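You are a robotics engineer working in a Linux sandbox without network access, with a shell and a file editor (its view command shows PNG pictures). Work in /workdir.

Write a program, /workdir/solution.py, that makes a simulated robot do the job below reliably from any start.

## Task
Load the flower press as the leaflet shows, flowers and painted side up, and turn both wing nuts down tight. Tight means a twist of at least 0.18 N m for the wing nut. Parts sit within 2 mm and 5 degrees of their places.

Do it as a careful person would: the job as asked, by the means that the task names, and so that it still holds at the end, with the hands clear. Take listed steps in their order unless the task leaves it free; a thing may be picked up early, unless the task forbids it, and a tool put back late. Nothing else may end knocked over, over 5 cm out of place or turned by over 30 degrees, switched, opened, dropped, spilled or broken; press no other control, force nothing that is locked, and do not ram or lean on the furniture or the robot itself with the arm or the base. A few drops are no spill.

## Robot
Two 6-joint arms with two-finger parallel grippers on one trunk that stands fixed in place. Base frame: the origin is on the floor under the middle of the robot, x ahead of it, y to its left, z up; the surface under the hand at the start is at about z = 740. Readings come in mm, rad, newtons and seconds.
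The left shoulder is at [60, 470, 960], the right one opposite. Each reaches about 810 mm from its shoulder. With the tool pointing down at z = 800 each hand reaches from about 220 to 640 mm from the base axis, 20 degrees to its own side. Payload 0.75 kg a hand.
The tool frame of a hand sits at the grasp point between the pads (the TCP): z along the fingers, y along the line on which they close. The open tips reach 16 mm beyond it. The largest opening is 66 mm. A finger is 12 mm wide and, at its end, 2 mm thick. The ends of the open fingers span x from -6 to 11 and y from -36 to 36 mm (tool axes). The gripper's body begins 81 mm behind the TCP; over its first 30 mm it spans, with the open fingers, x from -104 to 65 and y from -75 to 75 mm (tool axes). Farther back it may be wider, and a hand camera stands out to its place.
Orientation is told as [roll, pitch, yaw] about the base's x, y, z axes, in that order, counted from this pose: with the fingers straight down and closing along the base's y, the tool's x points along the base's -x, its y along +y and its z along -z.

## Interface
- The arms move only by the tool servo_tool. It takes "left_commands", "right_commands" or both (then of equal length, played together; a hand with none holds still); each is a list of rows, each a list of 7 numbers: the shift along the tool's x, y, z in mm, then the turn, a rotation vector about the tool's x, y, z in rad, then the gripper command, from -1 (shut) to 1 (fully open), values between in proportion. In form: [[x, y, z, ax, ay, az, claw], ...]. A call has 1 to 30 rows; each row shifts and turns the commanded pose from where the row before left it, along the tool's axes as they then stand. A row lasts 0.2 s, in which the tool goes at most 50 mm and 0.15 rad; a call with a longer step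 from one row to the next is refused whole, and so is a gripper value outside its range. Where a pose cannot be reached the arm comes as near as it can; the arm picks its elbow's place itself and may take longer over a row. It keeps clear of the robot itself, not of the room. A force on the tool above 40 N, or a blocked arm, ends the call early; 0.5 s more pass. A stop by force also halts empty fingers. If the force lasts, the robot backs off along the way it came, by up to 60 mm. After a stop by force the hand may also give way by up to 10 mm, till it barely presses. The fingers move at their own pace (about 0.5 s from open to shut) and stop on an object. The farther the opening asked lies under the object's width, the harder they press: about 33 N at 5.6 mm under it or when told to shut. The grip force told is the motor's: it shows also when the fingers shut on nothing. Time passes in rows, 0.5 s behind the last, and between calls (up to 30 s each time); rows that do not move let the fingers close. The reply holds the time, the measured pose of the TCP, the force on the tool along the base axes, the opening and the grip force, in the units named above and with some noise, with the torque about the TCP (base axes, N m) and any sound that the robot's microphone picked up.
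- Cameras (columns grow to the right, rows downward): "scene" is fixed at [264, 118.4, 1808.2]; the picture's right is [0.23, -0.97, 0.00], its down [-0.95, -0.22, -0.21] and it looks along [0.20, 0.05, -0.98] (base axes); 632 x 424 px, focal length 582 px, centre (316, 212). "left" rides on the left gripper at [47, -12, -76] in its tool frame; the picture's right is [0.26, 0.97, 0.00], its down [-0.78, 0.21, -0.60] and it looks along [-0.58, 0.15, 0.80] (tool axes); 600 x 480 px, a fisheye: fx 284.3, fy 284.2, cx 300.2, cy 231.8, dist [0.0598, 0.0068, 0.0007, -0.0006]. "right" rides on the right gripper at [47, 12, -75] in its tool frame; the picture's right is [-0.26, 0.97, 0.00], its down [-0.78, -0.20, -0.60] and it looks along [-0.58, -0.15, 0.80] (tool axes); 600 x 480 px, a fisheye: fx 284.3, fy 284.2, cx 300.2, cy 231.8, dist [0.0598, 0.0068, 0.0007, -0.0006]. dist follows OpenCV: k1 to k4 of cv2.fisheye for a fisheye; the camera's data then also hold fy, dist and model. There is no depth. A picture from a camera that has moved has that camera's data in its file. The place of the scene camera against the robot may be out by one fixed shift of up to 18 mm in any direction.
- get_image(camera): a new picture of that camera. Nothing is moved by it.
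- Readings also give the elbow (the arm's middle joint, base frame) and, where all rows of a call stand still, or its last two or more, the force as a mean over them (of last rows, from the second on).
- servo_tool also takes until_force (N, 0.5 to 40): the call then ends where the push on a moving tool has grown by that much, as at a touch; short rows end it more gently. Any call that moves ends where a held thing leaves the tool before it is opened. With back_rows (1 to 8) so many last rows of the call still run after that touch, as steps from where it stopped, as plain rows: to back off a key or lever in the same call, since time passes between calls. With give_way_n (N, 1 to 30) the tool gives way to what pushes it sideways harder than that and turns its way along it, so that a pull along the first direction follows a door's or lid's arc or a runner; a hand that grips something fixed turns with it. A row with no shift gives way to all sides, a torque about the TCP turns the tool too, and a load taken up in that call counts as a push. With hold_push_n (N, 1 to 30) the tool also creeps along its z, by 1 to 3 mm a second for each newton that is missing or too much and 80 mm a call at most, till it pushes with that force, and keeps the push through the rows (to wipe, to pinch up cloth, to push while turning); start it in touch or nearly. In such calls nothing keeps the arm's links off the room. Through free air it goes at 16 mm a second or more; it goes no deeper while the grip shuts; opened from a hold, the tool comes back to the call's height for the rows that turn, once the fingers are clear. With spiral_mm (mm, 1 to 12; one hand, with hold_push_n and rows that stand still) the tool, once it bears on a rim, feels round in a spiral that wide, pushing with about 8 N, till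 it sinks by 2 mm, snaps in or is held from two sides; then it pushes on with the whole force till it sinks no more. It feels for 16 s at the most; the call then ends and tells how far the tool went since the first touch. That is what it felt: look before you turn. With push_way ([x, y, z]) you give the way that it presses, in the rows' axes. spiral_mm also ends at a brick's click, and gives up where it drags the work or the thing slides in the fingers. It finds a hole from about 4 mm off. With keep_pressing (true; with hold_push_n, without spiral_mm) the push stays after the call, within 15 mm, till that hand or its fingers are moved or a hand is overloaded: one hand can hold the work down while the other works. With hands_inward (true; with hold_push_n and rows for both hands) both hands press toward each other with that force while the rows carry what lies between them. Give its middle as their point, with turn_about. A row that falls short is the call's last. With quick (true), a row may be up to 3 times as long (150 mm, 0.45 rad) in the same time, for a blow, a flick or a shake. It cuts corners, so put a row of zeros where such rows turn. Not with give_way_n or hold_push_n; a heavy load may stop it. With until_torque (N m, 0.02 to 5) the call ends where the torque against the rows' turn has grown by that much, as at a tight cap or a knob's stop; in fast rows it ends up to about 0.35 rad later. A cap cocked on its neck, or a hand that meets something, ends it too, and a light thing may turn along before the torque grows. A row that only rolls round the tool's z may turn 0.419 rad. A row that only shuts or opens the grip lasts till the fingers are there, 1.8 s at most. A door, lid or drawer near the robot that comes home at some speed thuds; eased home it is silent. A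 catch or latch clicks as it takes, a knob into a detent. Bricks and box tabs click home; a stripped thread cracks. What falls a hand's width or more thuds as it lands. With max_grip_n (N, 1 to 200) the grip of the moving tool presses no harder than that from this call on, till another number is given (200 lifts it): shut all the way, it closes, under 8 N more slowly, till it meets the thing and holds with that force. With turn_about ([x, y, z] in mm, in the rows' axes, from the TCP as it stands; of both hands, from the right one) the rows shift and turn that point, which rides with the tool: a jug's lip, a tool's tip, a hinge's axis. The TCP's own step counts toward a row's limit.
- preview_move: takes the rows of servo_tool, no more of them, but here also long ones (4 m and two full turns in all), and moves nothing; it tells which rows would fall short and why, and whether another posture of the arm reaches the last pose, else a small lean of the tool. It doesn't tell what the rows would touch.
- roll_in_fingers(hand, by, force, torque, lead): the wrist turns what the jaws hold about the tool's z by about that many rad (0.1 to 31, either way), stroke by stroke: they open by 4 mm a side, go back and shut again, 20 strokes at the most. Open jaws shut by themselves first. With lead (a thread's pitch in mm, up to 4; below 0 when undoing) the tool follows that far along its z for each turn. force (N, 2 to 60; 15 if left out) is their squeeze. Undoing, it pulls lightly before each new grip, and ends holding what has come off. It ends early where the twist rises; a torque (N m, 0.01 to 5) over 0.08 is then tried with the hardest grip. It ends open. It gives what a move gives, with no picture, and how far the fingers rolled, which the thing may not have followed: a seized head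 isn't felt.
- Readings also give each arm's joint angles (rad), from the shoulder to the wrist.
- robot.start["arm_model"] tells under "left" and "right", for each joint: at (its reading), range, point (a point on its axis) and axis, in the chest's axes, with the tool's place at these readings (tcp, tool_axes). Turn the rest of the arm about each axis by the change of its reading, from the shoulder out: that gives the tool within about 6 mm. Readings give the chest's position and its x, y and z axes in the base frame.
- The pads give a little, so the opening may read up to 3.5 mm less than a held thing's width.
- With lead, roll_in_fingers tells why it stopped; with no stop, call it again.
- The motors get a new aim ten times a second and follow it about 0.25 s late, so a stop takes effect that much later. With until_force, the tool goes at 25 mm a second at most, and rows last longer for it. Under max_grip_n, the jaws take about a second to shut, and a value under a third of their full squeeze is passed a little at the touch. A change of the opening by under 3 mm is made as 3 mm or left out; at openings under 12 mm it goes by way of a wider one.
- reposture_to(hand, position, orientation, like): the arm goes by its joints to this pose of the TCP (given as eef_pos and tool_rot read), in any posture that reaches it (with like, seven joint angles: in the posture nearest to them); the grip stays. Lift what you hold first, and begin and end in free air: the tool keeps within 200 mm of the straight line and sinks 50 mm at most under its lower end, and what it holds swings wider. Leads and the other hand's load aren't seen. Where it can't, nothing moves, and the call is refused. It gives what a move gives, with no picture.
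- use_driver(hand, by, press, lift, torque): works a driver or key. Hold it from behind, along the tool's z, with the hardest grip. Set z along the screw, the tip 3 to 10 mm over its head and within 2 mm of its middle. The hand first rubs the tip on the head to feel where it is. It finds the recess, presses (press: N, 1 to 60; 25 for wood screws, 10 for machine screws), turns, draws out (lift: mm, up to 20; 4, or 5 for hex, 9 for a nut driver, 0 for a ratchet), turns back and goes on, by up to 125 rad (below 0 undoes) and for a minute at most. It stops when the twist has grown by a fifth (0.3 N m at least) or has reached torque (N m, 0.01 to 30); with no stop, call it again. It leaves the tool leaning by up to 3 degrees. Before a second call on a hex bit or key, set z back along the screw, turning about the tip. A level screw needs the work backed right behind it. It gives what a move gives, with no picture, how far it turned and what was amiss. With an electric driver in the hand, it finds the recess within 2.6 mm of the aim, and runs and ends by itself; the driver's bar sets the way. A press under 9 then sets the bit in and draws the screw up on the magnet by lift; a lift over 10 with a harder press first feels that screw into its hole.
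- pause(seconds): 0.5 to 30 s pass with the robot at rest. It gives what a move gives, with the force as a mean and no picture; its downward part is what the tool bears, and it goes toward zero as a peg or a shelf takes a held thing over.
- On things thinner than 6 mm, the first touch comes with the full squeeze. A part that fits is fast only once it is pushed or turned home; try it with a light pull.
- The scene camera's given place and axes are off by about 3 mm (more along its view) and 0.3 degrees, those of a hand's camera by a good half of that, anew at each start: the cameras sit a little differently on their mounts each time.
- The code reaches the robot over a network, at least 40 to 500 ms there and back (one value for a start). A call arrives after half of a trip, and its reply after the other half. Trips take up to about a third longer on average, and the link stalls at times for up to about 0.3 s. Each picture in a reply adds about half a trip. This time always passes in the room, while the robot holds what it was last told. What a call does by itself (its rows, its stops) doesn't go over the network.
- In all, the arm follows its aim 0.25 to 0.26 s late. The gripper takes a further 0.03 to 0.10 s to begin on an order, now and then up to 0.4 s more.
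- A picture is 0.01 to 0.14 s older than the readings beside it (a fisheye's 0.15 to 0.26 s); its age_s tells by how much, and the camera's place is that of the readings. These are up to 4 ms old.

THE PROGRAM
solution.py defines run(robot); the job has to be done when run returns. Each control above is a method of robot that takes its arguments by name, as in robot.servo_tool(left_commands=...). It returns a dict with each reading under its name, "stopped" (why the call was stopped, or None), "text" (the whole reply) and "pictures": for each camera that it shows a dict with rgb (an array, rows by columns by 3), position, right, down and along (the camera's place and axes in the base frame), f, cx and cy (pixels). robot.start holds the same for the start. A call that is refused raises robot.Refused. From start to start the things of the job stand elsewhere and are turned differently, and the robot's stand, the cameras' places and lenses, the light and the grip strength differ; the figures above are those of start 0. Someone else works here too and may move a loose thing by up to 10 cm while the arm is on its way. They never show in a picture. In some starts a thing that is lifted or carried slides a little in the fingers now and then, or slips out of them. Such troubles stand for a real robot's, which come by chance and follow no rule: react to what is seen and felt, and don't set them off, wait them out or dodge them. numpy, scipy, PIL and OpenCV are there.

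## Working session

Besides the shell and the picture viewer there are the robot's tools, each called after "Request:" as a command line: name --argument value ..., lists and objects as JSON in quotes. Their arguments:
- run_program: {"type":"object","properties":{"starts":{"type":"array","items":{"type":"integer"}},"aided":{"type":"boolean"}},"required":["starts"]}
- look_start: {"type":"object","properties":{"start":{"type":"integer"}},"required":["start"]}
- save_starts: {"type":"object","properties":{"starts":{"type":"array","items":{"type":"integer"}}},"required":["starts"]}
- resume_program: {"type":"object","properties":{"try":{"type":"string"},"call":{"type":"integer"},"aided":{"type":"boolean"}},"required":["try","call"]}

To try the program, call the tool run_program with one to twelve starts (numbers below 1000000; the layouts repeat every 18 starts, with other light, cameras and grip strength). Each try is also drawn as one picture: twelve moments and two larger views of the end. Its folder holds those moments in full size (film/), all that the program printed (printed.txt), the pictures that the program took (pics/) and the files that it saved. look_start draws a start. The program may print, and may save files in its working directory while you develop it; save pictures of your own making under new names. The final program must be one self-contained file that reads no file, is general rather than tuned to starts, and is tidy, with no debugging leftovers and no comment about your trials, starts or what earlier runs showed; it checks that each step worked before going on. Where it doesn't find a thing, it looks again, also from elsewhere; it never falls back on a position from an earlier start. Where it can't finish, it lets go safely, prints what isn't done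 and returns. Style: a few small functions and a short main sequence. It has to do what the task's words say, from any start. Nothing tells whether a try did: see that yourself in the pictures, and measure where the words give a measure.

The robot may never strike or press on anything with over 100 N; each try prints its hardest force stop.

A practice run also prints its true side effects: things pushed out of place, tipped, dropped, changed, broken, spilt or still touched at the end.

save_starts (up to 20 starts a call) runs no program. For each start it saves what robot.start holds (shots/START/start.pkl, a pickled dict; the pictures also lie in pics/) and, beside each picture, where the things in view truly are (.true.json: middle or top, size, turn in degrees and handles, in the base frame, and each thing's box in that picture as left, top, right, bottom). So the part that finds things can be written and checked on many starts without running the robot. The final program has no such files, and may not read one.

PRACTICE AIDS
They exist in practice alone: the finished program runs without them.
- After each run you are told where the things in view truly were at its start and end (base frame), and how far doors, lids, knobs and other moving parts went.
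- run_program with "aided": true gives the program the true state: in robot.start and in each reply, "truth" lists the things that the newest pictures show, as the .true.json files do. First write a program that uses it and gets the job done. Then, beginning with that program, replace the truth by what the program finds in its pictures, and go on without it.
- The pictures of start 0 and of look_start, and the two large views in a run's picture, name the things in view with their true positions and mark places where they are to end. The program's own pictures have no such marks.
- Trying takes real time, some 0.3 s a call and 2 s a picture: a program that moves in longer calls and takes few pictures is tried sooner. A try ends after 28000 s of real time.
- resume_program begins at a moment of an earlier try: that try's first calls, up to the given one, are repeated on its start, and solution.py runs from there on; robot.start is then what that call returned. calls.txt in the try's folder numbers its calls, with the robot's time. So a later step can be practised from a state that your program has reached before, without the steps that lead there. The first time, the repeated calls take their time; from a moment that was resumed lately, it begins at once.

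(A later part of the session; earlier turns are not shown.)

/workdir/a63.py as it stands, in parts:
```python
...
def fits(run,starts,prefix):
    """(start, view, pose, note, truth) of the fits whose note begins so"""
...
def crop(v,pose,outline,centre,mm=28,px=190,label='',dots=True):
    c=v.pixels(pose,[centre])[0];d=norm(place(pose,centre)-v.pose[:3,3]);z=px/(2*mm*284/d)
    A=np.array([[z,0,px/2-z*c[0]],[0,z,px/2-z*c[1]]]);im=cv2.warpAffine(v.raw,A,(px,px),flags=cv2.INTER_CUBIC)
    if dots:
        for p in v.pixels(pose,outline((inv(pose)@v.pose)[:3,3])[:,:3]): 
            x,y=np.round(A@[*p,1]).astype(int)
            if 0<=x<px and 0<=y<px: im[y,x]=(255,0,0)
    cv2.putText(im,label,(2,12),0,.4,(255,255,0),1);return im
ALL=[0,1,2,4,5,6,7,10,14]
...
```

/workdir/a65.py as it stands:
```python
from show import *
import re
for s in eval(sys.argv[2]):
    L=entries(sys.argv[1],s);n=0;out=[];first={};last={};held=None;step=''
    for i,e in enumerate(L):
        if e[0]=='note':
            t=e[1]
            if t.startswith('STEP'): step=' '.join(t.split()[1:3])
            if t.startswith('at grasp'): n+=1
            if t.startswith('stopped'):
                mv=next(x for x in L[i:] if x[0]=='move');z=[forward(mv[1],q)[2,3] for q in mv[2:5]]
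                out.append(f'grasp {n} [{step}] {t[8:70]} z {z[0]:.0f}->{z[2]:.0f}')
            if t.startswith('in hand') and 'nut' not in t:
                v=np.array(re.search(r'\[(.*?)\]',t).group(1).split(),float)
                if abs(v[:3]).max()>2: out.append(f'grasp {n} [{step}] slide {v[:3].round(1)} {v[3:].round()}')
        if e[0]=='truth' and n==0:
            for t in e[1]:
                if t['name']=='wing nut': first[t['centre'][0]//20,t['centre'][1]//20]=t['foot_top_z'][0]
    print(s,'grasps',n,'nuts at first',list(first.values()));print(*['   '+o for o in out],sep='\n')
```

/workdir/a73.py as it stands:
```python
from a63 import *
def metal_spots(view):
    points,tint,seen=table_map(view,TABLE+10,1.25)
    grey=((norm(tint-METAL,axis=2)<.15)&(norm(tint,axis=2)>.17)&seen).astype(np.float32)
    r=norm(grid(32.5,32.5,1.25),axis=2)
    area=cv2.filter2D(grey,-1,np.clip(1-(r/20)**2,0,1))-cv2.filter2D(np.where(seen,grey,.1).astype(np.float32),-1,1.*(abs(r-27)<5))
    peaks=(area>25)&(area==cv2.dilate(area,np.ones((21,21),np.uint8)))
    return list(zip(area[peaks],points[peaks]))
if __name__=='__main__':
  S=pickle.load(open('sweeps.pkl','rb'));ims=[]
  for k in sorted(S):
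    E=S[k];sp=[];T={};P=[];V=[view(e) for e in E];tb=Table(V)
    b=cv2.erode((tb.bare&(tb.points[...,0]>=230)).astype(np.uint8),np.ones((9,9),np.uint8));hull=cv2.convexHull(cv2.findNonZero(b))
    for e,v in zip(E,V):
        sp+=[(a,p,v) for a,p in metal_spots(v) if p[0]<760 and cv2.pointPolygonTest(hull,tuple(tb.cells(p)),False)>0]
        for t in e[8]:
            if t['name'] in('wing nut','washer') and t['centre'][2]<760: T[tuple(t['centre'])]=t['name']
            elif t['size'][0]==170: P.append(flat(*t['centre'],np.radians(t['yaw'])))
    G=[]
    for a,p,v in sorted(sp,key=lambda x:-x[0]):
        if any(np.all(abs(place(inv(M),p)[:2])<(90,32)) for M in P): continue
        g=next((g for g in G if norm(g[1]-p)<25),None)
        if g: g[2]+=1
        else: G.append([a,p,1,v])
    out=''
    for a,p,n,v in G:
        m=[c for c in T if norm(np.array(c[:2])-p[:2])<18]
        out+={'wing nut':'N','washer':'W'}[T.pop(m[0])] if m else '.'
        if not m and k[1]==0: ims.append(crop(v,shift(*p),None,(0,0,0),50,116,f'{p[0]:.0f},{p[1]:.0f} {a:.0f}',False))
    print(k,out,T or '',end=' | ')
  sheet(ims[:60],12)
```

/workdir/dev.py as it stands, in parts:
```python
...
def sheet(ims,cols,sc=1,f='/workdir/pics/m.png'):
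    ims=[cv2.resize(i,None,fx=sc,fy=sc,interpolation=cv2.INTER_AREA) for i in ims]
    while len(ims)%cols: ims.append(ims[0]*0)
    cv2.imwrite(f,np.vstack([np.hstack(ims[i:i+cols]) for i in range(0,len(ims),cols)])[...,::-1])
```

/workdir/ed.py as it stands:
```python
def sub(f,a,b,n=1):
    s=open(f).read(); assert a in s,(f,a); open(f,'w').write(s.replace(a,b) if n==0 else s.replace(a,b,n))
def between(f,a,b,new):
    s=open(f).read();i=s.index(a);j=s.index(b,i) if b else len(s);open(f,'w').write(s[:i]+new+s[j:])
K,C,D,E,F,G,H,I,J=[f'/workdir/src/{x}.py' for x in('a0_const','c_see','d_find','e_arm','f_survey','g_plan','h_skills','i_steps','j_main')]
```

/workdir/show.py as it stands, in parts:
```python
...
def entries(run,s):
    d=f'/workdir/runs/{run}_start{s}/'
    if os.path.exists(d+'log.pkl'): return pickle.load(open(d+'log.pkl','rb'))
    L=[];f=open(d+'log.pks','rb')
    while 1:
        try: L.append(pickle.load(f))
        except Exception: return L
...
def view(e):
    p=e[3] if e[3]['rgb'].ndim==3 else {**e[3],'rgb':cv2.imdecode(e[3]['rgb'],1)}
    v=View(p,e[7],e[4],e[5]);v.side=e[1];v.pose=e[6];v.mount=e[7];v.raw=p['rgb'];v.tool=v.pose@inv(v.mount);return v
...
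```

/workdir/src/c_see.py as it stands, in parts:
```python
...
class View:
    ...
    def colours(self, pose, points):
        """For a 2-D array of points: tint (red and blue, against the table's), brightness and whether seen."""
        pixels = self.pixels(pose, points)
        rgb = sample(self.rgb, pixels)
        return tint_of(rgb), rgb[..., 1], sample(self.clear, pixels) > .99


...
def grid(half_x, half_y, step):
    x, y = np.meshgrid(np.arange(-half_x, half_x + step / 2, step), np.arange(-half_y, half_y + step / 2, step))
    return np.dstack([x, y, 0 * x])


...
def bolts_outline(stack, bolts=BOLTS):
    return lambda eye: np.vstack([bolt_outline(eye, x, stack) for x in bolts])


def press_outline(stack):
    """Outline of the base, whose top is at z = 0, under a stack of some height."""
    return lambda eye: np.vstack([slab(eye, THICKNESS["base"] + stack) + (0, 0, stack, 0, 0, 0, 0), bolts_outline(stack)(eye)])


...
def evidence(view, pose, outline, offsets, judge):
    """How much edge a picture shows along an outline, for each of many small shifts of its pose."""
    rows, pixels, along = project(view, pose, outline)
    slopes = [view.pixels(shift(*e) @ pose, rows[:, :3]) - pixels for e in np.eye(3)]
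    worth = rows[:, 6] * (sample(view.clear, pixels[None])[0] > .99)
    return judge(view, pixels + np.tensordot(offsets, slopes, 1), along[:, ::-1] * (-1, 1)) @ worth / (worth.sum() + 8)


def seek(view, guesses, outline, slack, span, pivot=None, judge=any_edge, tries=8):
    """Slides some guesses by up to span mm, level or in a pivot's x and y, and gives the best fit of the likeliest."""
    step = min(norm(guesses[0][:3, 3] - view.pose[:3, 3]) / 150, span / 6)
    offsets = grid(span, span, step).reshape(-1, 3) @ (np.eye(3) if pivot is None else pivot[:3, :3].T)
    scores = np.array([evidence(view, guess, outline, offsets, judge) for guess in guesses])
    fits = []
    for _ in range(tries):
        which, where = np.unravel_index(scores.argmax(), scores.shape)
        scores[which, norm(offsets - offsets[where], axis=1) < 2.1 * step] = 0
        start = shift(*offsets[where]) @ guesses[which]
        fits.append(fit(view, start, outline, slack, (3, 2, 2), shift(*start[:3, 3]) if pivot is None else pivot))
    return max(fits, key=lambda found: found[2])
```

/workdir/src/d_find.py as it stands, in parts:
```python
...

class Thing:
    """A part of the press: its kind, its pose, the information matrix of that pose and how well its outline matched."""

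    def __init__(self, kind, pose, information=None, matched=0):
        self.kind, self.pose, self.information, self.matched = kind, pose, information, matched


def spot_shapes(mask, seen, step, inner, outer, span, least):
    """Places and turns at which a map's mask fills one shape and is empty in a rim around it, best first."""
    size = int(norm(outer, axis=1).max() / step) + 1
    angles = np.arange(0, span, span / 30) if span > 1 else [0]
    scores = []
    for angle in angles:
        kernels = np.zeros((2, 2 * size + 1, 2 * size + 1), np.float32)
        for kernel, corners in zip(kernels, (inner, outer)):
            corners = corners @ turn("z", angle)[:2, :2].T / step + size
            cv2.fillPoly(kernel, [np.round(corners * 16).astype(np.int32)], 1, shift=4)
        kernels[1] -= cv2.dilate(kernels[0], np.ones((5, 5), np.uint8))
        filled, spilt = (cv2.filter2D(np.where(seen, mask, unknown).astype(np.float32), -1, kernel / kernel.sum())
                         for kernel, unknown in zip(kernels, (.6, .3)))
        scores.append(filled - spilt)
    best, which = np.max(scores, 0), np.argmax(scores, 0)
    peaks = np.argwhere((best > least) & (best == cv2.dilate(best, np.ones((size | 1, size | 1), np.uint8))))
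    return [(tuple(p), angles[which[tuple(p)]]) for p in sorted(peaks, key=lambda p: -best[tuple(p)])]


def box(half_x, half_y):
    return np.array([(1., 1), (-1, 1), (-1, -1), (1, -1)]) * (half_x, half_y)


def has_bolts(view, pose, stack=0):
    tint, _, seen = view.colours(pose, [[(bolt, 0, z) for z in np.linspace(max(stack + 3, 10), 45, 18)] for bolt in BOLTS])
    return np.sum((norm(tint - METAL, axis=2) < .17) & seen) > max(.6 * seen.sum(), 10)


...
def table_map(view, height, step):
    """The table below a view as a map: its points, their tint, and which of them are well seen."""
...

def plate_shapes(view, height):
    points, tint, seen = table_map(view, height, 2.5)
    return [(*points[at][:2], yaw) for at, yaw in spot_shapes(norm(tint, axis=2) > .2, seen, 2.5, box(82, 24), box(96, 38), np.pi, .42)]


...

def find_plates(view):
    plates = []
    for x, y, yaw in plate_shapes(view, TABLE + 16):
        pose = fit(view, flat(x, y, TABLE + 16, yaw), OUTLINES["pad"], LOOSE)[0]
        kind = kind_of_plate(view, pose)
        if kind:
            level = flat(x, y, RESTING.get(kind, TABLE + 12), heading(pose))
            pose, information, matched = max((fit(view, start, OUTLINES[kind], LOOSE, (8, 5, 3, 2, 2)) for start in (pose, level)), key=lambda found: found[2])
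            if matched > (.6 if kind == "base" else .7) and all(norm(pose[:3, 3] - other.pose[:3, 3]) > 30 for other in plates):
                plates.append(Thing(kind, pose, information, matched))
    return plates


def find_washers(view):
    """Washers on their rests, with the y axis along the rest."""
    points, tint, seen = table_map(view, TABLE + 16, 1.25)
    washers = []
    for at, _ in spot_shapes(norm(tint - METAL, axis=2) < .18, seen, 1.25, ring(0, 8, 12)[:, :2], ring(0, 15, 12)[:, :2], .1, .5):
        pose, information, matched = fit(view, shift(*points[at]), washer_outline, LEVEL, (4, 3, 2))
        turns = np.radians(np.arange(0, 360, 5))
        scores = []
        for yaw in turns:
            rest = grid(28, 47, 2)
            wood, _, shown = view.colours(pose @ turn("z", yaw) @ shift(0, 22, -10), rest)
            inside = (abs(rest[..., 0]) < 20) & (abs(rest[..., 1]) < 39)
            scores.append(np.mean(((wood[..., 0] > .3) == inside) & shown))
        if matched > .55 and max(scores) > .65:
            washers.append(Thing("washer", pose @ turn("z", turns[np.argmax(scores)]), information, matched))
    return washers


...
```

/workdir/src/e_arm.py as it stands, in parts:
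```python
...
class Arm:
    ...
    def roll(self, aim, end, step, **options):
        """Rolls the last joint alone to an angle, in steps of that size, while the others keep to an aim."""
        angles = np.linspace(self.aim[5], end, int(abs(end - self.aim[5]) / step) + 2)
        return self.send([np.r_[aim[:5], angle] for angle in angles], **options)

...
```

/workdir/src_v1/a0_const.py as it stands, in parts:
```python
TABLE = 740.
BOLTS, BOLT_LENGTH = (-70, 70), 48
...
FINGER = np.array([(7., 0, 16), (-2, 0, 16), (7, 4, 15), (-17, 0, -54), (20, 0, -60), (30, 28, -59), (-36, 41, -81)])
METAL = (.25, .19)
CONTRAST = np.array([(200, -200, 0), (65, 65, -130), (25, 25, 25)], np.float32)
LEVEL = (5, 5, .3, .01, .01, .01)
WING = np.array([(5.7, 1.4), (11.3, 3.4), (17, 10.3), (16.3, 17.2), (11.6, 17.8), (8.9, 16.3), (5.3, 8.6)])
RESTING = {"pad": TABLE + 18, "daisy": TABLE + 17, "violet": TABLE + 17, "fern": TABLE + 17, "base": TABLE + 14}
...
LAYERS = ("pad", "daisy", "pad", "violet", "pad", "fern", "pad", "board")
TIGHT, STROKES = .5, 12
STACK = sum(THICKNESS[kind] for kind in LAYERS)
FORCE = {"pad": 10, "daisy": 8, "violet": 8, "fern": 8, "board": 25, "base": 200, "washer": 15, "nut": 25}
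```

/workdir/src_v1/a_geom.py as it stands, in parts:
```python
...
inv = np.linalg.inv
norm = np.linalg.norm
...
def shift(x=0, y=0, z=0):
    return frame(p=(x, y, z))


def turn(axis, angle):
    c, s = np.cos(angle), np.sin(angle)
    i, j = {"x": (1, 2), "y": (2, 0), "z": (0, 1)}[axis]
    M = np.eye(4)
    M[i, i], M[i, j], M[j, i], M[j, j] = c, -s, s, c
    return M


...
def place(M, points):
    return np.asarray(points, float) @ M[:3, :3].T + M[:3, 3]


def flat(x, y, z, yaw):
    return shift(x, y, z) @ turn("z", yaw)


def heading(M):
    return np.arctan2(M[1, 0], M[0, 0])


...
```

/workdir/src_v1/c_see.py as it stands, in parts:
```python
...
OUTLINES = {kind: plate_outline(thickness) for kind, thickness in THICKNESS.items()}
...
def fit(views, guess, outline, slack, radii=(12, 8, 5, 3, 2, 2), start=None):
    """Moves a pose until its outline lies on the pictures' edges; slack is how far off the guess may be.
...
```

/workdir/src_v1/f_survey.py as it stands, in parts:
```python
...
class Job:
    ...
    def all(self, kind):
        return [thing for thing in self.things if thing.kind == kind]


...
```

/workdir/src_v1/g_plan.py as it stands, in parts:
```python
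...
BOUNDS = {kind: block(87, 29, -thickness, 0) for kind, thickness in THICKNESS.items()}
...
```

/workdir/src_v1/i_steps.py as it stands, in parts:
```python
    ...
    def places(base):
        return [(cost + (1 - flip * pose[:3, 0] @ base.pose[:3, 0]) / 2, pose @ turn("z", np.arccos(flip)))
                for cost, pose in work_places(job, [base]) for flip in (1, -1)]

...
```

View /workdir/start0/pics/000_scene.png

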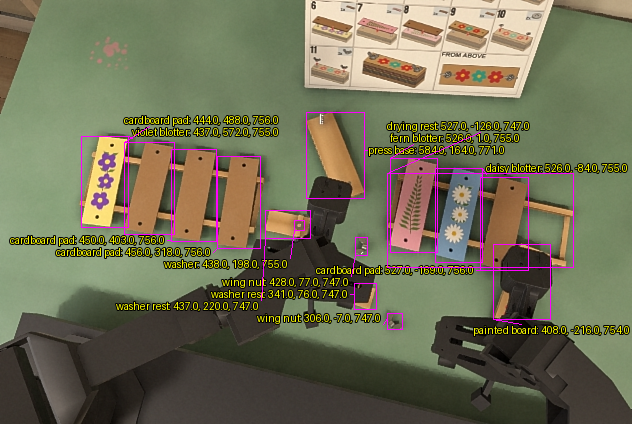

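```bash
cd /workdir; cat a63.py; echo; cat a22.py | head -30; ls runs | tail -12; cat runs/026_start9/notes.txt | cut -c1-260 | head -30; ls; du -sh runs; df -h . | tail -1
```

```text
from show import *
def fits(run,starts,prefix):
    """(start, view, pose, note, truth) of the fits whose note begins so"""
    for s in starts:
        last=None;n=None
        for e in entries(run,s):
            if e[0]=='truth': T=e[1]
            if e[0]=='pic': last=e
            if e[0]=='note': n=e[1]
            if e[0]=='fit' and n.startswith(prefix): yield s,last,e,n,T
def crop(v,pose,outline,centre,mm=28,px=190,label='',dots=True):
    c=v.pixels(pose,[centre])[0];d=norm(place(pose,centre)-v.pose[:3,3]);z=px/(2*mm*284/d)
    A=np.array([[z,0,px/2-z*c[0]],[0,z,px/2-z*c[1]]]);im=cv2.warpAffine(v.raw,A,(px,px),flags=cv2.INTER_CUBIC)
    if dots:
        for p in v.pixels(pose,outline((inv(pose)@v.pose)[:3,3])[:,:3]): 
            x,y=np.round(A@[*p,1]).astype(int)
            if 0<=x<px and 0<=y<px: im[y,x]=(255,0,0)
    cv2.putText(im,label,(2,12),0,.4,(255,255,0),1);return im
ALL=[0,1,2,4,5,6,7,10,14]
if __name__=='__main__':
    import re
    ims=[]
    for s,e,f,n,T in fits('026',ALL,sys.argv[1]):
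        m=float(re.search(r'\] (\d\.\d+)',n).group(1))
        if eval(sys.argv[2]): ims.append(crop(view(e),f[2],OUTLINES[f[1]],(0,0,9 if f[1]=='nut' else 0),28 if f[1]=='nut' else 16,200,f'{s} {m}'))
    print(len(ims));sheet(ims[:42],7,1)

from dev import *
def pics2(run,s):
    for e in pickle.load(open(f'/workdir/runs/{run}_start{s}/log.pkl','rb')):
        if e[0]=='pic':
            v=View(e[3],e[1],e[4],e[5]);v.pose=e[6];v.mount=e[7];v.raw=e[3]['rgb'];yield v
if __name__=='__main__':
    V=list(pics2('010',0));print(len(V))
    spot=flat(255.54,8.74,751.07,-1.5626)
    sheet([draw(v,[('',spot,base_outline)]) for v in V[32:44]],4,.7)
024_start8
025_start8
026_start0
026_start1
026_start10
026_start14
026_start2
026_start4
026_start5
026_start6
026_start7
026_start9
STEP survey t 0.0 call 0
calibrated 17 6 [ 1.2  0.4 -0.  -2.8  0.2 -1.8  1.1 -0.4 -0.8  0.4 -0.4 -0.7  0.2  0.3  0.3 -0.8 -0.3] [1.16 1.43 7.1 ]
calibrated 15 4 [ 0.7  0.7 -0.5 -0.7 -0.2  1.7 -0.1  0.  -0.4 -0.8 -0.1  0.1 -0.   0.1  0.9 -0.3 -0.2] [1.34 1.94 3.94]
calibrated 36 8 [ 1.9  0.3 -0.1 -2.8  0.2 -1.8  1.2 -0.4 -0.6  0.3 -0.5 -0.8  0.3  0.1  0.6 -0.7  0.   0.3  0.7 -0.5 -0.7 -0.1  1.7 -0.   0.1 -0.5 -0.8 -0.2  0.  -0.3 -0.1  0.9 -0.3 -0.2] [ 1.37  1.89 14.82]
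groups [] [('base', np.float64(0.84), 468.0, 2.0, 754.0), ('pad', np.float64(0.93), 592.0, 218.0, 758.0), ('fern', np.float64(0.93), 556.0, -163.0, 758.0), ('violet', np.float64(0.92), 500.0, 456.0, 757.0), ('daisy', np.float64(0.91), 573.0, -246.0, 757.0), ('
STEP clear_site t 134.4 call 64
TROUBLE found no way to take the base to a bare place
STEP clear_site t 166.1 call 65
groups [] [('base', np.float64(0.84), 470.0, 3.0, 754.0), ('daisy', np.float64(0.92), 577.0, -243.0, 751.0), ('fern', np.float64(0.9), 556.0, -162.0, 758.0), ('washer', np.float64(0.88), 351.0, 34.0, 756.0), ('pad', np.float64(0.88), 530.0, 377.0, 759.0), ('pa
TROUBLE found no way to take the base to a bare place
STEP clear_site t 244.3 call 97
groups [] [('base', np.float64(0.85), 469.0, 2.0, 754.0), ('daisy', np.float64(0.89), 577.0, -244.0, 750.0), ('pad', np.float64(0.89), 591.0, 217.0, 758.0), ('fern', np.float64(0.88), 556.0, -163.0, 758.0), ('washer', np.float64(0.88), 351.0, 33.0, 756.0), ('w
TROUBLE found no way to take the base to a bare place
STEP clear_site t 328.8 call 130
groups [] [('base', np.float64(0.85), 469.0, 2.0, 754.0), ('daisy', np.float64(0.9), 574.0, -246.0, 759.0), ('pad', np.float64(0.89), 561.0, 297.0, 759.0), ('violet', np.float64(0.89), 500.0, 456.0, 758.0), ('board', np.float64(0.89), 357.0, -422.0, 754.0), ('
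TROUBLE found no way to take the base to a bare place
END 413.2
EXTRA
EXTRA end
a1.py
a10.py
a11.py
a12.py
a13.py
a14.py
a15.py
a16.py
a17.py
a18.py
a19.py
a2.py
a20.py
a21.py
a22.py
a23.py
a24.py
a25.py
a26.py
a27.py
a28.py
a29.py
a3.py
a30.py
a31.py
a32.py
a33.py
a4.py
a40.py
a41.py
a42.py
a43.py
a44.py
a45.py
a46.py
a47.py
a48.py
a49.py
a5.py
a50.py
a51.py
a52.py
a53.py
a54.py
a6.py
a60.py
a61.py
a62.py
a63.py
a64.py
a65.py
a66.py
a67.py
a68.py
a69.py
a7.py
a70.py
a71.py
a72.py
a73.py
a74.py
a75.py
a76.py
a77.py
a78.py
a79.py
a8.py
a80.py
a9.py
build.sh
cal.pkl
cal2.pkl
dev.py
dev2.py
ed.py
exp
mont.py
nuts1.pkl
o1
o1.txt
o2
o2.txt
o_surv1.pkl.txt
o_surv2.pkl.txt
pics
r0.pkl
r1.pkl
reh.pkl
runs
shots
show.py
sight.pkl
sight_015_1.pkl
sight_015_13.pkl
solution.py
src
src_v1
start0
surv1.pkl
surv2.pkl
sweeps.pkl
tab.py
vis0.py
4.2G	runs
/dev/vda        252G  6.1G   76G   8% /
```

```bash
cd /workdir; ls shots | tr '\n' ' '; ls shots/3 shots/3/pics; python -c "
import json
d=json.load(open('shots/3/pics/000_scene.true.json'));print(type(d));print(json.dumps(d)[:1500])"; cat tab.py
```

```text
0 1 10 11 12 13 14 15 16 17 2 3 4 5 6 7 8 9 shots/3:
pics
start.pkl

shots/3/pics:
000_left.json
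000_left.png
000_left.true.json
000_right.json
000_right.png
000_right.true.json
000_scene.json
000_scene.png
000_scene.true.json
<class 'dict'>
{"time_s": 0.0, "things": [{"name": "press base", "centre": [552.0, 28.0, 771.0], "size": [170.0, 54.0, 62.0], "yaw": 5.0, "tilt": 0, "foot_top_z": [740.0, 802.0], "box": [281, 152, 311, 223]}, {"name": "cardboard pad", "centre": [580.0, 191.0, 756.0], "size": [170.0, 54.0, 4.0], "yaw": 21.0, "tilt": 0, "foot_top_z": [754.0, 758.0], "box": [219, 133, 249, 199]}, {"name": "daisy blotter", "centre": [567.0, -189.0, 755.0], "size": [170.0, 54.0, 3.0], "yaw": -8.0, "tilt": 0, "foot_top_z": [754.0, 757.0], "box": [379, 164, 407, 225]}, {"name": "cardboard pad", "centre": [558.0, -273.0, 756.0], "size": [170.0, 54.0, 4.0], "yaw": -7.0, "tilt": 0, "foot_top_z": [754.0, 758.0], "box": [400, 174, 440, 245]}, {"name": "violet blotter", "centre": [498.0, 432.0, 755.0], "size": [170.0, 54.0, 3.0], "yaw": 21.0, "tilt": 0, "foot_top_z": [754.0, 757.0], "box": [117, 145, 140, 177]}, {"name": "cardboard pad", "centre": [552.0, 271.0, 756.0], "size": [170.0, 54.0, 4.0], "yaw": 20.0, "tilt": 0, "foot_top_z": [754.0, 758.0], "box": [191, 137, 213, 198]}, {"name": "fern blotter", "centre": [576.0, -105.0, 755.0], "size": [170.0, 54.0, 3.0], "yaw": -7.0, "tilt": 0, "foot_top_z": [754.0, 757.0], "box": [331, 155, 373, 224]}, {"name": "cardboard pad", "centre": [525.0, 352.0, 756.0], "size": [170.0, 54.0, 4.0], "yaw": 18.0, "tilt": 0, "foot_top_z": [754.0, 758.0], "box": [153, 141, 174, 172]}, {"name": "painted board", "centre": [603.0, -342.0, 760.0], "size": [170.0, 54.0, 12.0], "yaw": -176.0, "t
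import json,pickle,numpy as np
def truth(s):
    out=[]
    for c in ('scene','left','right'):
        for t in json.load(open(f'shots/{s}/pics/000_{c}.true.json'))['things']:
            if not any(o['name']==t['name'] and np.allclose(o['centre'],t['centre']) for o in out): out.append(t)
    return out
if __name__=='__main__':
  for s in range(18):
    d=pickle.load(open(f'shots/{s}/start.pkl','rb'))
    print('==',s,d['left_eef_pos'],d['right_eef_pos'],d['chest position'],d['pictures']['scene']['position'],d['pictures']['scene']['f'], d['arm_model']['left']['point'][1], d['arm_model']['right']['point'][1])
    for t in sorted(truth(s),key=lambda t:t['name']):
        print('  ',t['name'],t['centre'],t['yaw'],t['tilt'],t['foot_top_z'], {k:v for k,v in t.items() if k not in('name','centre','yaw','tilt','foot_top_z','box')})
```

```bash
cd /workdir; cat > a81.py <<'E'
import cv2,numpy as np,json
ims=[]
for s in range(18):
    im=cv2.imread(f'shots/{s}/pics/000_scene.png');c=json.load(open(f'shots/{s}/pics/000_scene.json'))
    if s==0: print(c)
    ims.append(cv2.putText(cv2.resize(im[:150],None,fx=.85,fy=.85,interpolation=cv2.INTER_AREA),str(s),(5,25),0,.8,(0,255,255),2))
cv2.imwrite('pics/m.png',np.vstack([np.hstack(ims[i:i+3]) for i in range(0,18,3)]))
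E
python a81.py
```

```text
{'position': [264.0, 118.4, 1808.2], 'right': [0.2294, -0.9733, 0.0], 'down': [-0.9517, -0.2243, -0.2096], 'along': [0.204, 0.0481, -0.9778], 'f': 582.5, 'cx': 316.0, 'cy': 212.0, 'age_s': 0.022}
```

View /workdir/pics/m.png

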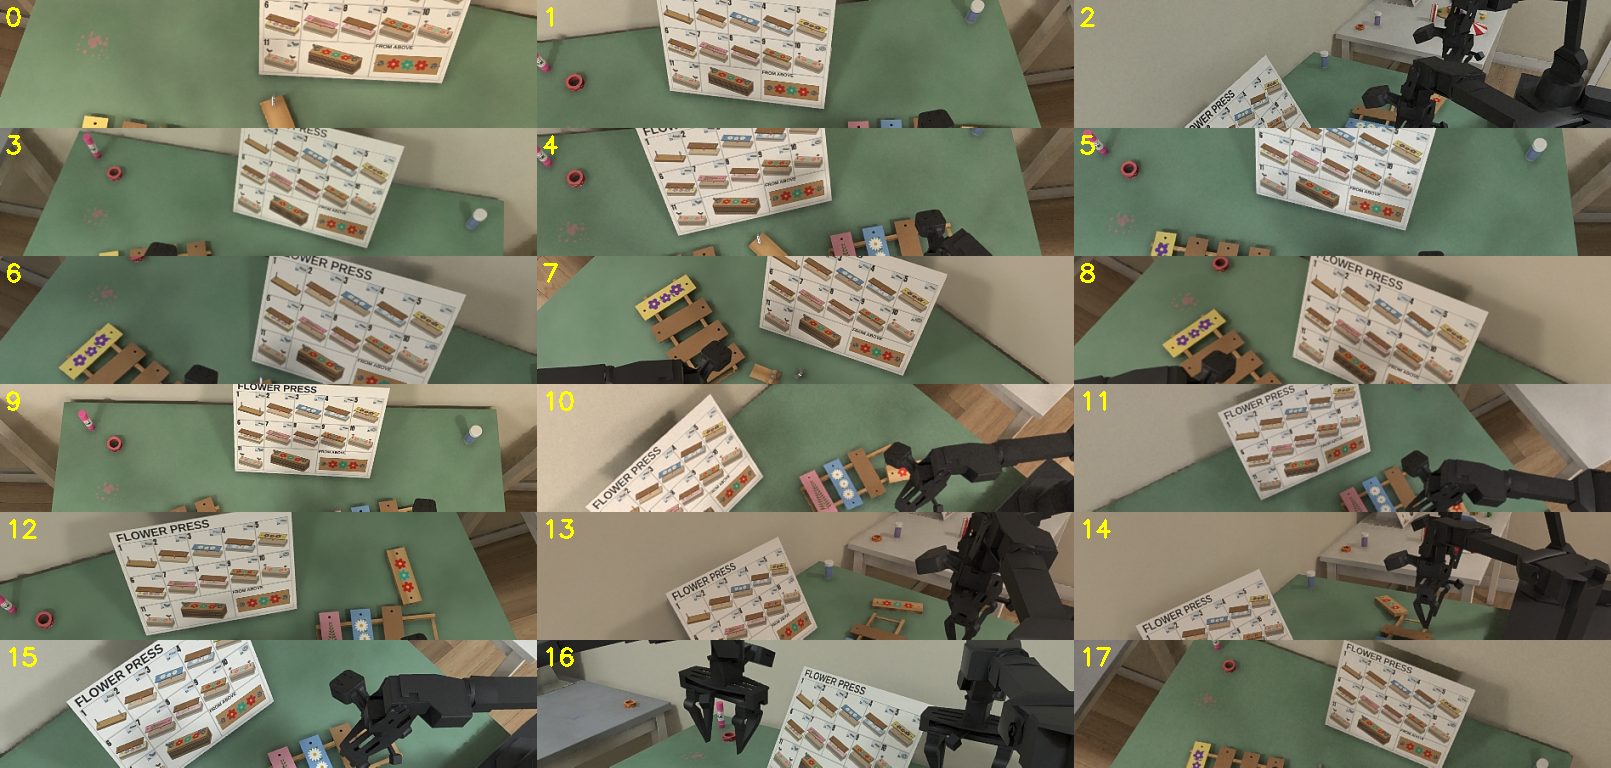

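```bash
cd /workdir; cat > a82.py <<'E'
from a63 import *
import re,collections
M=collections.defaultdict(list)
for s in ALL:
    L=entries('026',s);step='';out=[];last=None
    for e in L:
        if e[0]=='note':
            n=e[1]
            if n.startswith('STEP'): step=n.split()[1][:9]+n.split()[2][:3]
            for p in('refit','in hand'):
                if n.startswith(p):
                    k=n[len(p):].split()[0];k='blot' if k in('daisy','violet','fern') else k
                    M[p,k].append(float(re.search(r'\] (\d\.\d+)',n).group(1)))
        if e[0]=='truth' and e[1]:
            for t in e[1]:
                if t['name']=='press base':
                    c=np.array(t['centre'][:2])
                    if last is None or norm(c-last)>2.5: out.append(f"{step}:{c[0]:.0f},{c[1]:.0f},{t['yaw']:.0f}");last=c
    print(s,*out[2:])
for k,v in sorted(M.items()): print(k,len(v),np.sort(v)[:8],np.median(v))
E
python a82.py
```

```text
0 bring_bast:265,1,90 add_layerpad:262,2,90 add_layerdai:261,-1,90 add_layerpad:259,1,90 add_layerboa:257,-3,90 add_washe70:257,0,91
1 bring_bast:279,0,-90 add_layerdai:279,-3,-90 add_layerpad:277,-1,-90 add_layervio:276,3,-90 add_washe70:274,5,-90
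2
4 bring_bast:283,0,90 add_layerpad:280,3,90 add_layerpad:278,0,90 add_layerfer:277,-3,90 add_washe70:275,0,90
5 bring_bast:280,-1,90 add_layervio:277,2,90 add_layerfer:275,0,90
6 bring_bast:287,-2,-98 add_layerpad:284,-2,-98
7 bring_bast:261,-1,91 bring_bast:263,1,91 add_layerpad:261,3,91 add_layervio:260,7,92 add_layerfer:259,3,92 add_layerboa:258,-1,91
10 bring_bast:276,-2,90 add_layerfer:274,0,90 add_layerpad:272,4,90 add_layerboa:272,1,90 add_washe-70:271,4,90
14 add_layerdai:271,-5,-90 add_layerfer:270,-1,-90 add_washe-70:268,1,-90
('in hand', 'base') 16 [0.7  0.76 0.76 0.76 0.77 0.79 0.79 0.8 ] 0.805
('in hand', 'blot') 124 [0.78 0.82 0.82 0.83 0.83 0.84 0.85 0.85] 0.91
('in hand', 'board') 32 [0.87 0.88 0.88 0.88 0.88 0.88 0.88 0.88] 0.93
('in hand', 'nut') 40 [0.01 0.01 0.06 0.07 0.13 0.13 0.14 0.17] 0.555
('in hand', 'pad') 131 [0.85 0.85 0.85 0.85 0.85 0.86 0.86 0.86] 0.9
('in hand', 'washer') 79 [0.17 0.22 0.32 0.33 0.35 0.35 0.37 0.38] 0.56
('refit', 'base') 24 [0.65 0.7  0.71 0.72 0.76 0.77 0.77 0.78] 0.82
('refit', 'blot') 56 [0.81 0.88 0.88 0.89 0.89 0.89 0.9  0.9 ] 0.93
('refit', 'board') 16 [0.9  0.93 0.94 0.95 0.95 0.96 0.96 0.96] 0.96
('refit', 'nut') 66 [0.24 0.31 0.32 0.33 0.34 0.38 0.4  0.42] 0.62
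('refit', 'pad') 68 [0.86 0.86 0.87 0.89 0.89 0.89 0.9  0.9 ] 0.93
('refit', 'washer') 40 [0.66 0.68 0.68 0.74 0.74 0.74 0.75 0.78] 0.815
```

```bash
cd /workdir; cat > a83.py <<'E'
from a63 import *
ims=[]
for s,e,f,n,T in list(fits('026',[0,4,5,10],'refit washer'))[::2][:8]:
    ims.append(crop(view(e),f[2],washer_outline,(0,12,-5),50,300,str(s)))
print([t for t in T if 'washer' in t['name']])
sheet(ims,4)
E
python a83.py; python a65.py 026 '[0,1,2,4,5,6,7,10,14]' | cut -c1-220
```

```text
[{'name': 'washer', 'centre': [357.0, 167.0, 755.0], 'size': [18.0, 18.0, 2.0], 'yaw': -73.0, 'tilt': 0, 'foot_top_z': [754.0, 756.0]}, {'name': 'washer', 'centre': [445.0, 139.0, 755.0], 'size': [18.0, 18.0, 2.0], 'yaw': -84.0, 'tilt': 0, 'foot_top_z': [754.0, 756.0]}, {'name': 'washer rest', 'centre': [447.0, 117.0, 747.0], 'size': [78.0, 40.0, 14.0], 'yaw': -84.0, 'tilt': 0, 'foot_top_z': [740.0, 754.0]}, {'name': 'washer rest', 'centre': [350.0, 188.0, 747.0], 'size': [78.0, 40.0, 14.0], 'yaw': -73.0, 'tilt': 0, 'foot_top_z': [740.0, 754.0]}]
0 grasps 16 nuts at first [740.0, 740.0]
   grasp 3 [bring_base t] slide [-1.4 -1.2  2.2] [ 18. -11.  19.]
   grasp 3 [bring_base t] slide [ 2.3 -1.5  1.3] [-23. -85.   9.]
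   grasp 4 [add_layer pad] left stopped in row 7 (left hand): the held thing left the too z 798->852
   grasp 7 [add_layer pad] left stopped in row 6 (left hand): the held thing left the too z 768->796
1 grasps 14 nuts at first [740.0, 740.0]
   grasp 3 [bring_base t] slide [3.8 0.4 0. ] [ 18. -93.  -8.]
   grasp 7 [add_layer violet] slide [ 0.2  0.7 -3.5] [74. -8.  8.]
2 grasps 4 nuts at first [740.0, 740.0]

4 grasps 15 nuts at first [740.0, 740.0]
   grasp 2 [clear_site t] left stopped in row 3 (left hand): the held thing left the too z 758->767
5 grasps 14 nuts at first [740.0, 740.0]
   grasp 3 [clear_site t] right stopped in row 3 (right hand): the held thing left the t z 759->766
   grasp 4 [bring_base t] slide [ 3.8 -1.   5.1] [-15. -85.  -1.]
6 grasps 14 nuts at first [740.0, 740.0]

7 grasps 15 nuts at first [740.0, 740.0]
   grasp 3 [bring_base t] slide [ 4.4 -1.5  6.9] [-30. -81.  -7.]
   grasp 9 [add_layer pad] slide [-2.1 -0.1 -1.6] [-3. -5. -3.]
   grasp 10 [add_layer fern] slide [-2.8  1.4 -0.5] [ -3. -21.   5.]
10 grasps 16 nuts at first [740.0, 740.0]
   grasp 4 [bring_base t] slide [ 4.9 -1.5  2.7] [ -29. -108.    4.]
   grasp 4 [bring_base t] slide [-0.4 -0.1  4.1] [-6.  0. -2.]
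14 grasps 14 nuts at first [740.0, 740.0]
   grasp 2 [bring_base t] slide [ 2.2 -1.2 -0.8] [-18. -48.  -0.]
```

View /workdir/pics/m.png

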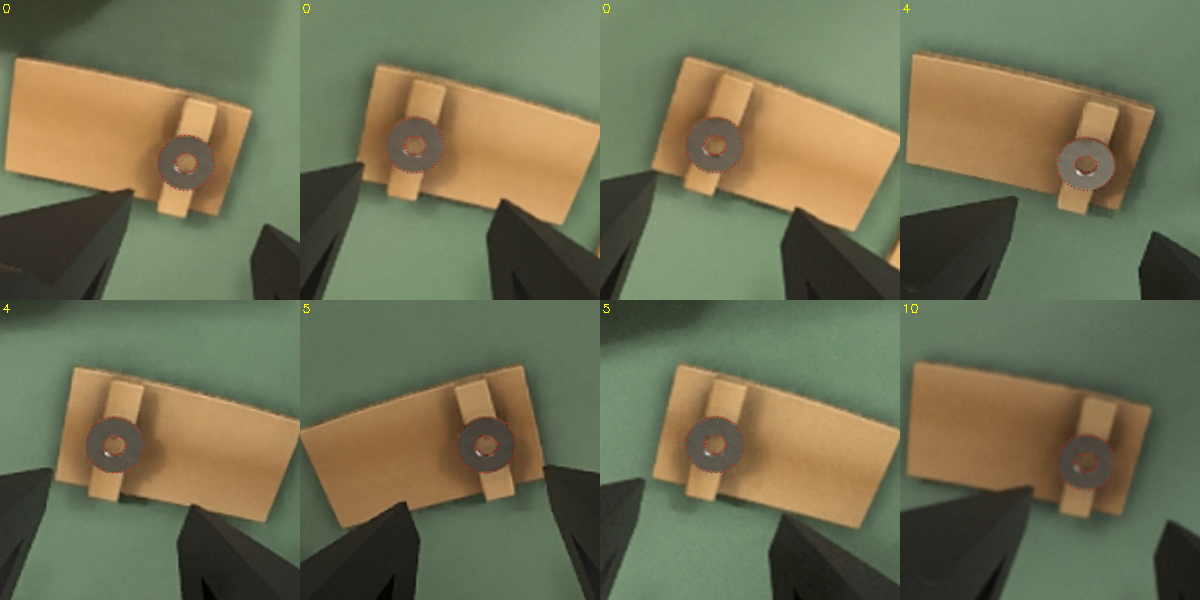

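```bash
cd /workdir; cat > p1.py <<'E'
from ed import *
sub(K,'METAL = (.25, .19)','METAL = (.27, .14)')
sub(K,'LEVEL = (5, 5, .3, .01, .01, .01)\n','')
sub(K,'TIGHT, STROKES = .5, 12','''TIGHT, STROKES = .5, 11
RIDGE = TABLE + 16
STANCES = {"nut": [shift(z=z) @ turn("y", pitch) @ turn("z", roll) @ shift(z=-9) for z, pitch, roll in
                   ((9, 0, 0), (7, 1.57, 0), (7, 1.57, .34), (7, 1.57, -.34), (5.6, 2.08, 0))],
           "washer": [shift(z=z) @ turn("y", pitch) for z, pitch in ((2, 0), (6, 0), (16, 0), (4, .25), (10, .6), (12, .95))]}''')
sub(K,'"washer": 15, "nut": 25','"washer": 200, "nut": 25')
sub(C,'def seek(view, guesses, outline, slack, span, pivot=None, judge=any_edge, tries=8):','def seek(view, guesses, outline, slack, span, pivot=None, judge=any_edge, tries=8, radii=(3, 2, 2)):')
sub(C,'fit(view, start, outline, slack, (3, 2, 2), shift','fit(view, start, outline, slack, radii, shift')
between(D,'class Thing:','def spot_shapes','''class Thing:
    """A part of the press: its kind, its pose, the information matrix of that pose and how well its outline matched."""

    def __init__(self, kind, pose, information=None, matched=0, stack=0):
        self.kind, self.pose, self.information, self.matched, self.stack = kind, pose, information, matched, stack

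    def outline(self, eye):
        return (press_outline(self.stack) if self.stack else OUTLINES[self.kind])(eye)

    def covers(self, point, margin=0):
        return np.all(abs(place(inv(self.pose), point)[:2]) < BOUNDS[self.kind][0, :2] + margin)


def levelled(kind, pose):
    """A fitted pose without what the table rules out for the base, and without a lying nut's roll."""
    if kind == "base":
        return flat(*pose[:2, 3], RESTING["base"], heading(pose) % np.pi)
    if kind == "nut" and pose[2, 2] < .7:
        return pose @ turn("z", np.arctan(pose[2, 1] / pose[2, 0]))
    return pose


''')
sub(D,'    angles = np.arange(0, span, span / 30) if span > 1 else [0]\n','    angles = np.radians(np.arange(0, 180, 6))\n')
sub(D,'def spot_shapes(mask, seen, step, inner, outer, span, least):','def spot_shapes(mask, seen, step, inner, outer, least):')
between(D,'def plate_shapes','def find_plates','''def oblongs(view, height, half_x=85, half_y=27):
    """Places and turns of the oblongs of some size that stand out from the table."""
    points, tint, seen = table_map(view, height, 2.5)
    shapes = spot_shapes(norm(tint, axis=2) > .2, seen, 2.5, box(half_x - 3, half_y - 3), box(half_x + 11, half_y + 11), .42)
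    return [(*points[at][:2], yaw) for at, yaw in shapes]


def find_press(view, stack):
    """The base, standing level with a stack of some height on it."""
    found = []
    for x, y, yaw in oblongs(view, RESTING["base"] + stack / 2):
        guesses = [flat(x, y, RESTING["base"], yaw + more) for more in (-.05, 0, .05)]
        pose, information, matched = seek(view, guesses, press_outline(stack), (15, 15, 1, .003, .003, .2), 12, radii=(6, 3, 2, 2))
        if matched > .6 and has_bolts(view, pose, stack):
            found.append(Thing("base", levelled("base", pose), information, matched, stack))
    return found


''')
sub(D,'in plate_shapes(view, TABLE + 16):','in oblongs(view, TABLE + 16):')
between(D,'def find_washers',None,'''def metal_spots(view):
    """Small patches of metal on the table: their areas and places."""
    points, tint, seen = table_map(view, TABLE + 10, 1.25)
    bare = (norm(tint, axis=2) < .17) & seen
    metal = (norm(tint - METAL, axis=2) < .15) & seen & ~bare
    radius = norm(grid(32.5, 32.5, 1.25), axis=2)
    area = cv2.filter2D(metal * 1., -1, np.clip(1 - (radius / 20) ** 2, 0, 1)) - cv2.filter2D(np.where(seen, metal, .1), -1, 1. * (abs(radius - 27) < 5))
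    peaks = (area > 25) & (area == cv2.dilate(area, np.ones((21, 21), np.uint8))) & (cv2.blur(bare * 1., (81, 81)) > .2)
    return list(zip(area[peaks], points[peaks]))


def turn_washer(view, pose):
    """A washer's pose with the y axis where fingers find room: across the ridge that bears it, or else beside the ridge."""
    if pose[2, 2] < .985:
        return pose @ turn("z", np.arctan2(pose[2, 1], pose[2, 0]))
    yaw = next((yaw for *rest, yaw in oblongs(view, TABLE + 4, 39, 20) if norm(rest - pose[:2, 3]) < 60), 0)
    return flat(*pose[:3, 3], yaw + np.pi / 2 * (pose[2, 3] > RIDGE - 5))


def find_small(view, point):
    """The wing nut or washer that a near view shows about a point, in whichever way it lies; None if there is none."""
    found = []
    for _, spot in metal_spots(view):
        for kind in STANCES if norm(spot[:2] - point[:2]) < 30 else ():
            guesses = [flat(*spot[:2], TABLE, yaw) @ stance for stance in STANCES[kind]
                       for yaw in np.radians(np.arange(0, 360, 10 if kind == "nut" else 30 if stance[2, 2] < 1 else 360))]
            slack = (3, 3, 1, .02, .02, .1) if kind == "nut" else (3, 3, 1, .05, .05, .01)
            found.append(Thing(kind, *seek(view, guesses, OUTLINES[kind], slack, 8, tries=12)))
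    thing = max(found, key=lambda thing: thing.matched, default=None)
    if thing and thing.matched > .52:
        thing.pose = turn_washer(view, thing.pose) if thing.kind == "washer" else levelled("nut", thing.pose)
        return thing
''')
E
python p1.py; cat > a84.py <<'E'
from a63 import *
# sweeps: press + spots
S=pickle.load(open('sweeps.pkl','rb'))
for k in sorted(S)[int(sys.argv[1])::2]:
    E=S[k];sp=[];T={};P=[];V=[view(e) for e in E];B=None;names=set()
    for e,v in zip(E,V):
        sp+=[(a,p) for a,p in metal_spots(v) if p[0]<730]
        for t in e[8]:
            if t['name'] in('wing nut','washer') and t['centre'][2]<760: T[tuple(t['centre'])]=t['name']
            elif t['size'][0]==170:
                P.append(flat(*t['centre'],np.radians(t['yaw'])))
                if t['name']=='press base': B=t
    top=max([t['foot_top_z'][1] for e in E for t in e[8] if t['size'][0]==170 and t['name']!='press base' and norm(np.subtract(t['centre'],B['centre'])[:2])<5]+[754])
    stack=37 if top>780 else 0
    F=[f for v in V for f in find_press(v,stack)]
    G=[]
    for a,p in sorted(sp,key=lambda x:max(x[1][0]-600,0)-x[0]):
        if any(np.all(abs(place(inv(M),p)[:2])<(90,32)) for M in P): continue
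        if all(norm(g-p)>25 for g in G): G.append(p)
    out=''
    for p in G:
        m=[c for c in T if norm(np.array(c[:2])-p[:2])<18]
        out+={'wing nut':'N','washer':'W'}[T.pop(m[0])] if m else '.'
    print(k,top,[(round(norm(f.pose[:2,3]-B['centre'][:2])),round(float(f.matched),2)) for f in F],out,T or '')
E
(python a84.py 0 >o1 2>&1 & python a84.py 1 > o2 2>&1; wait); cat o1 o2
```

```text
(0, -1) 754 [(1, 0.75), (1, 0.78), (1, 0.75), (320, 0.66)] NWN.W........... 
(0, 1) 790.0 [(1, 0.75), (1, 0.77), (2, 0.71), (2, 0.67), (511, 0.7), (689, 0.63)] .N.N.... 
(1, 0) 754 [(5, 0.77), (6, 0.71), (5, 0.84), (5, 0.72), (6, 0.7)] .W..WNN.... 
(2, -1) 754 [(3, 0.81), (3, 0.8), (3, 0.77), (4, 0.62)] NN.WW............ 
(4, -1) 754 [(8, 0.78), (8, 0.78), (7, 0.82)] .NNW.W.... 
(4, 1) 790.0 [(9, 0.8), (9, 0.83), (8, 0.75), (8, 0.74), (462, 0.63), (543, 0.68)] ...N.N... 
(5, 0) 754 [(7, 0.78), (7, 0.69), (510, 0.67), (9, 0.73), (7, 0.78), (7, 0.72)] WWNN.......... 
(6, -1) 754 [(4, 0.84), (4, 0.8), (4, 0.78), (6, 0.74)] NNWW..... 
(6, 1) 790.0 [(2, 0.79), (2, 0.67), (1, 0.84), (4, 0.68)] ..NN...... 
(7, 0) 754 [(2, 0.79), (2, 0.79), (1, 0.74), (1, 0.75), (3, 0.83), (2, 0.69), (2, 0.67)] NWNW........... 
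(9, -1) 754 [(5, 0.75), (5, 0.82), (6, 0.76), (5, 0.77)] NNWW............ 
(10, -1) 754 [(5, 0.69), (4, 0.82), (4, 0.81), (221, 0.64), (4, 0.69)] NN.W..W.... 
(10, 1) 790.0 [(4, 0.78), (5, 0.83), (5, 0.79), (5, 0.78)] N.WN..W.... 
(14, 0) 754 [(3, 0.8), (550, 0.62), (3, 0.7), (4, 0.78), (3, 0.7), (3, 0.74)] .N.NW.W............. 
(0, 0) 754 [(1, 0.84), (1, 0.77), (1, 0.8), (0, 0.81), (1, 0.69), (541, 0.6), (2, 0.74)] W.NWN....... 
(1, -1) 754 [(6, 0.8), (7, 0.82), (6, 0.78)] .NNWW.... 
(1, 1) 790.0 [(5, 0.79), (5, 0.73), (611, 0.62), (5, 0.79), (5, 0.83)] .....NN.... 
(2, 0) 754 [(4, 0.76), (137, 0.63), (3, 0.83), (3, 0.66)] NWN...W............ 
(4, 0) 754 [(9, 0.78), (9, 0.66), (8, 0.79), (8, 0.7), (492, 0.67), (7, 0.71)] .WN...WN.. 
(5, -1) 754 [(6, 0.75), (7, 0.74), (296, 0.62)] NNW.W....... 
(5, 1) 790.0 [(6, 0.83), (7, 0.72), (562, 0.7), (7, 0.75), (6, 0.7)] ..N.N......... 
(6, 0) 754 [(3, 0.81), (3, 0.77), (2, 0.81), (2, 0.66), (521, 0.72), (596, 0.64)] .NWNW.......... 
(7, -1) 754 [(3, 0.78), (4, 0.91), (2, 0.76), (5, 0.84)] NNWW........... 
(7, 1) 790.0 [(2, 0.82), (2, 0.79), (2, 0.78), (537, 0.66), (2, 0.78)] ..NN....... 
(9, 0) 754 [(6, 0.82), (5, 0.76), (5, 0.84), (5, 0.81)] NWNW.............. 
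(10, 0) 754 [(4, 0.8), (4, 0.66), (6, 0.73), (4, 0.8), (4, 0.73), (5, 0.69)] NNW.W........ 
(14, -1) 754 [(3, 0.78), (236, 0.62), (3, 0.79), (3, 0.81), (149, 0.66)] ..NNW.W.......... 
(14, 1) 790.0 [(2, 0.79), (2, 0.71), (698, 0.65), (3, 0.78), (4, 0.68)] ...N.N......... 
```

```bash
cd /workdir; cat > a85.py <<'E'
from a63 import *
S=pickle.load(open('sweeps.pkl','rb'));ims=[];R=[]
for k,stack in [((0,-1),0),((0,1),37),((4,1),37),((5,0),0),((6,0),0),((14,-1),0),((5,1),37)]:
    for e in S[k]:
        v=view(e);B=next((t for e in S[k] for t in e[8] if t['name']=='press base'))
        for f in find_press(v,stack):
            ok=norm(f.pose[:2,3]-B['centre'][:2])<15
            zs=np.linspace(max(stack+3,10),45,18)
            t,_,seen=v.colours(f.pose,[[(b,0,z) for z in zs] for b in BOLTS])
            ev=evidence(v,f.pose,bolts_outline(stack),np.zeros((1,3)),outer_edge)[0]
            print(k,ok,round(f.matched,2),np.median(t[seen],0),round(ev,2))
            if not ok: ims.append(crop(v,f.pose,press_outline(stack),(0,0,20),110,200,str(k)))
sheet(ims,6)
E
python a85.py
```

```text
(0, -1) True 0.75 [0.17 0.22] 0.61
(0, -1) True 0.78 [0.19 0.21] 0.65
(0, -1) True 0.75 [0.19 0.21] 0.57
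(0, -1) False 0.66 [0.16 0.18] 0.12
(0, 1) True 0.75 [0.22 0.15] 0.28
(0, 1) True 0.77 [0.19 0.18] 0.25
(0, 1) True 0.71 [0.2  0.18] 0.08
(0, 1) True 0.67 [0.25 0.08] 0.05
(0, 1) False 0.7 [0.15 0.18] 0.26
(0, 1) False 0.63 [0.3  0.02] 0.11
(4, 1) True 0.8 [0.24 0.17] 0.24
(4, 1) True 0.83 [0.24 0.16] 0.29
(4, 1) True 0.75 [0.22 0.18] 0.28
(4, 1) True 0.74 [0.27 0.14] 0.29
(4, 1) False 0.63 [0.25 0.15] 0.25
(4, 1) False 0.68 [0.24 0.15] 0.0
(5, 0) True 0.78 [0.23 0.14] 0.55
(5, 0) True 0.69 [0.25 0.12] 0.39
(5, 0) False 0.67 [0.25 0.12] 0.0
(5, 0) True 0.73 [0.26 0.14] 0.27
(5, 0) True 0.78 [0.27 0.12] 0.54
(5, 0) True 0.72 [0.27 0.07] 0.32
(6, 0) True 0.81 [0.23 0.15] 0.55
(6, 0) True 0.77 [0.27 0.12] 0.43
(6, 0) True 0.81 [0.26 0.11] 0.59
(6, 0) True 0.66 [0.29 0.07] 0.41
(6, 0) False 0.72 [0.24 0.17] 0.08
(6, 0) False 0.64 [0.19 0.09] 0.27
(14, -1) True 0.78 [0.19 0.22] 0.52
(14, -1) False 0.62 [0.21 0.16] 0.04
(14, -1) True 0.79 [0.21 0.21] 0.19
(14, -1) True 0.81 [0.22 0.19] 0.35
(14, -1) False 0.66 [0.33 0.01] -0.39
(5, 1) True 0.83 [0.22 0.16] 0.15
(5, 1) True 0.72 [0.24 0.14] 0.16
(5, 1) False 0.7 [0.23 0.16] 0.01
(5, 1) True 0.75 [0.23 0.17] 0.23
(5, 1) True 0.7 [0.25 0.13] 0.18
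```

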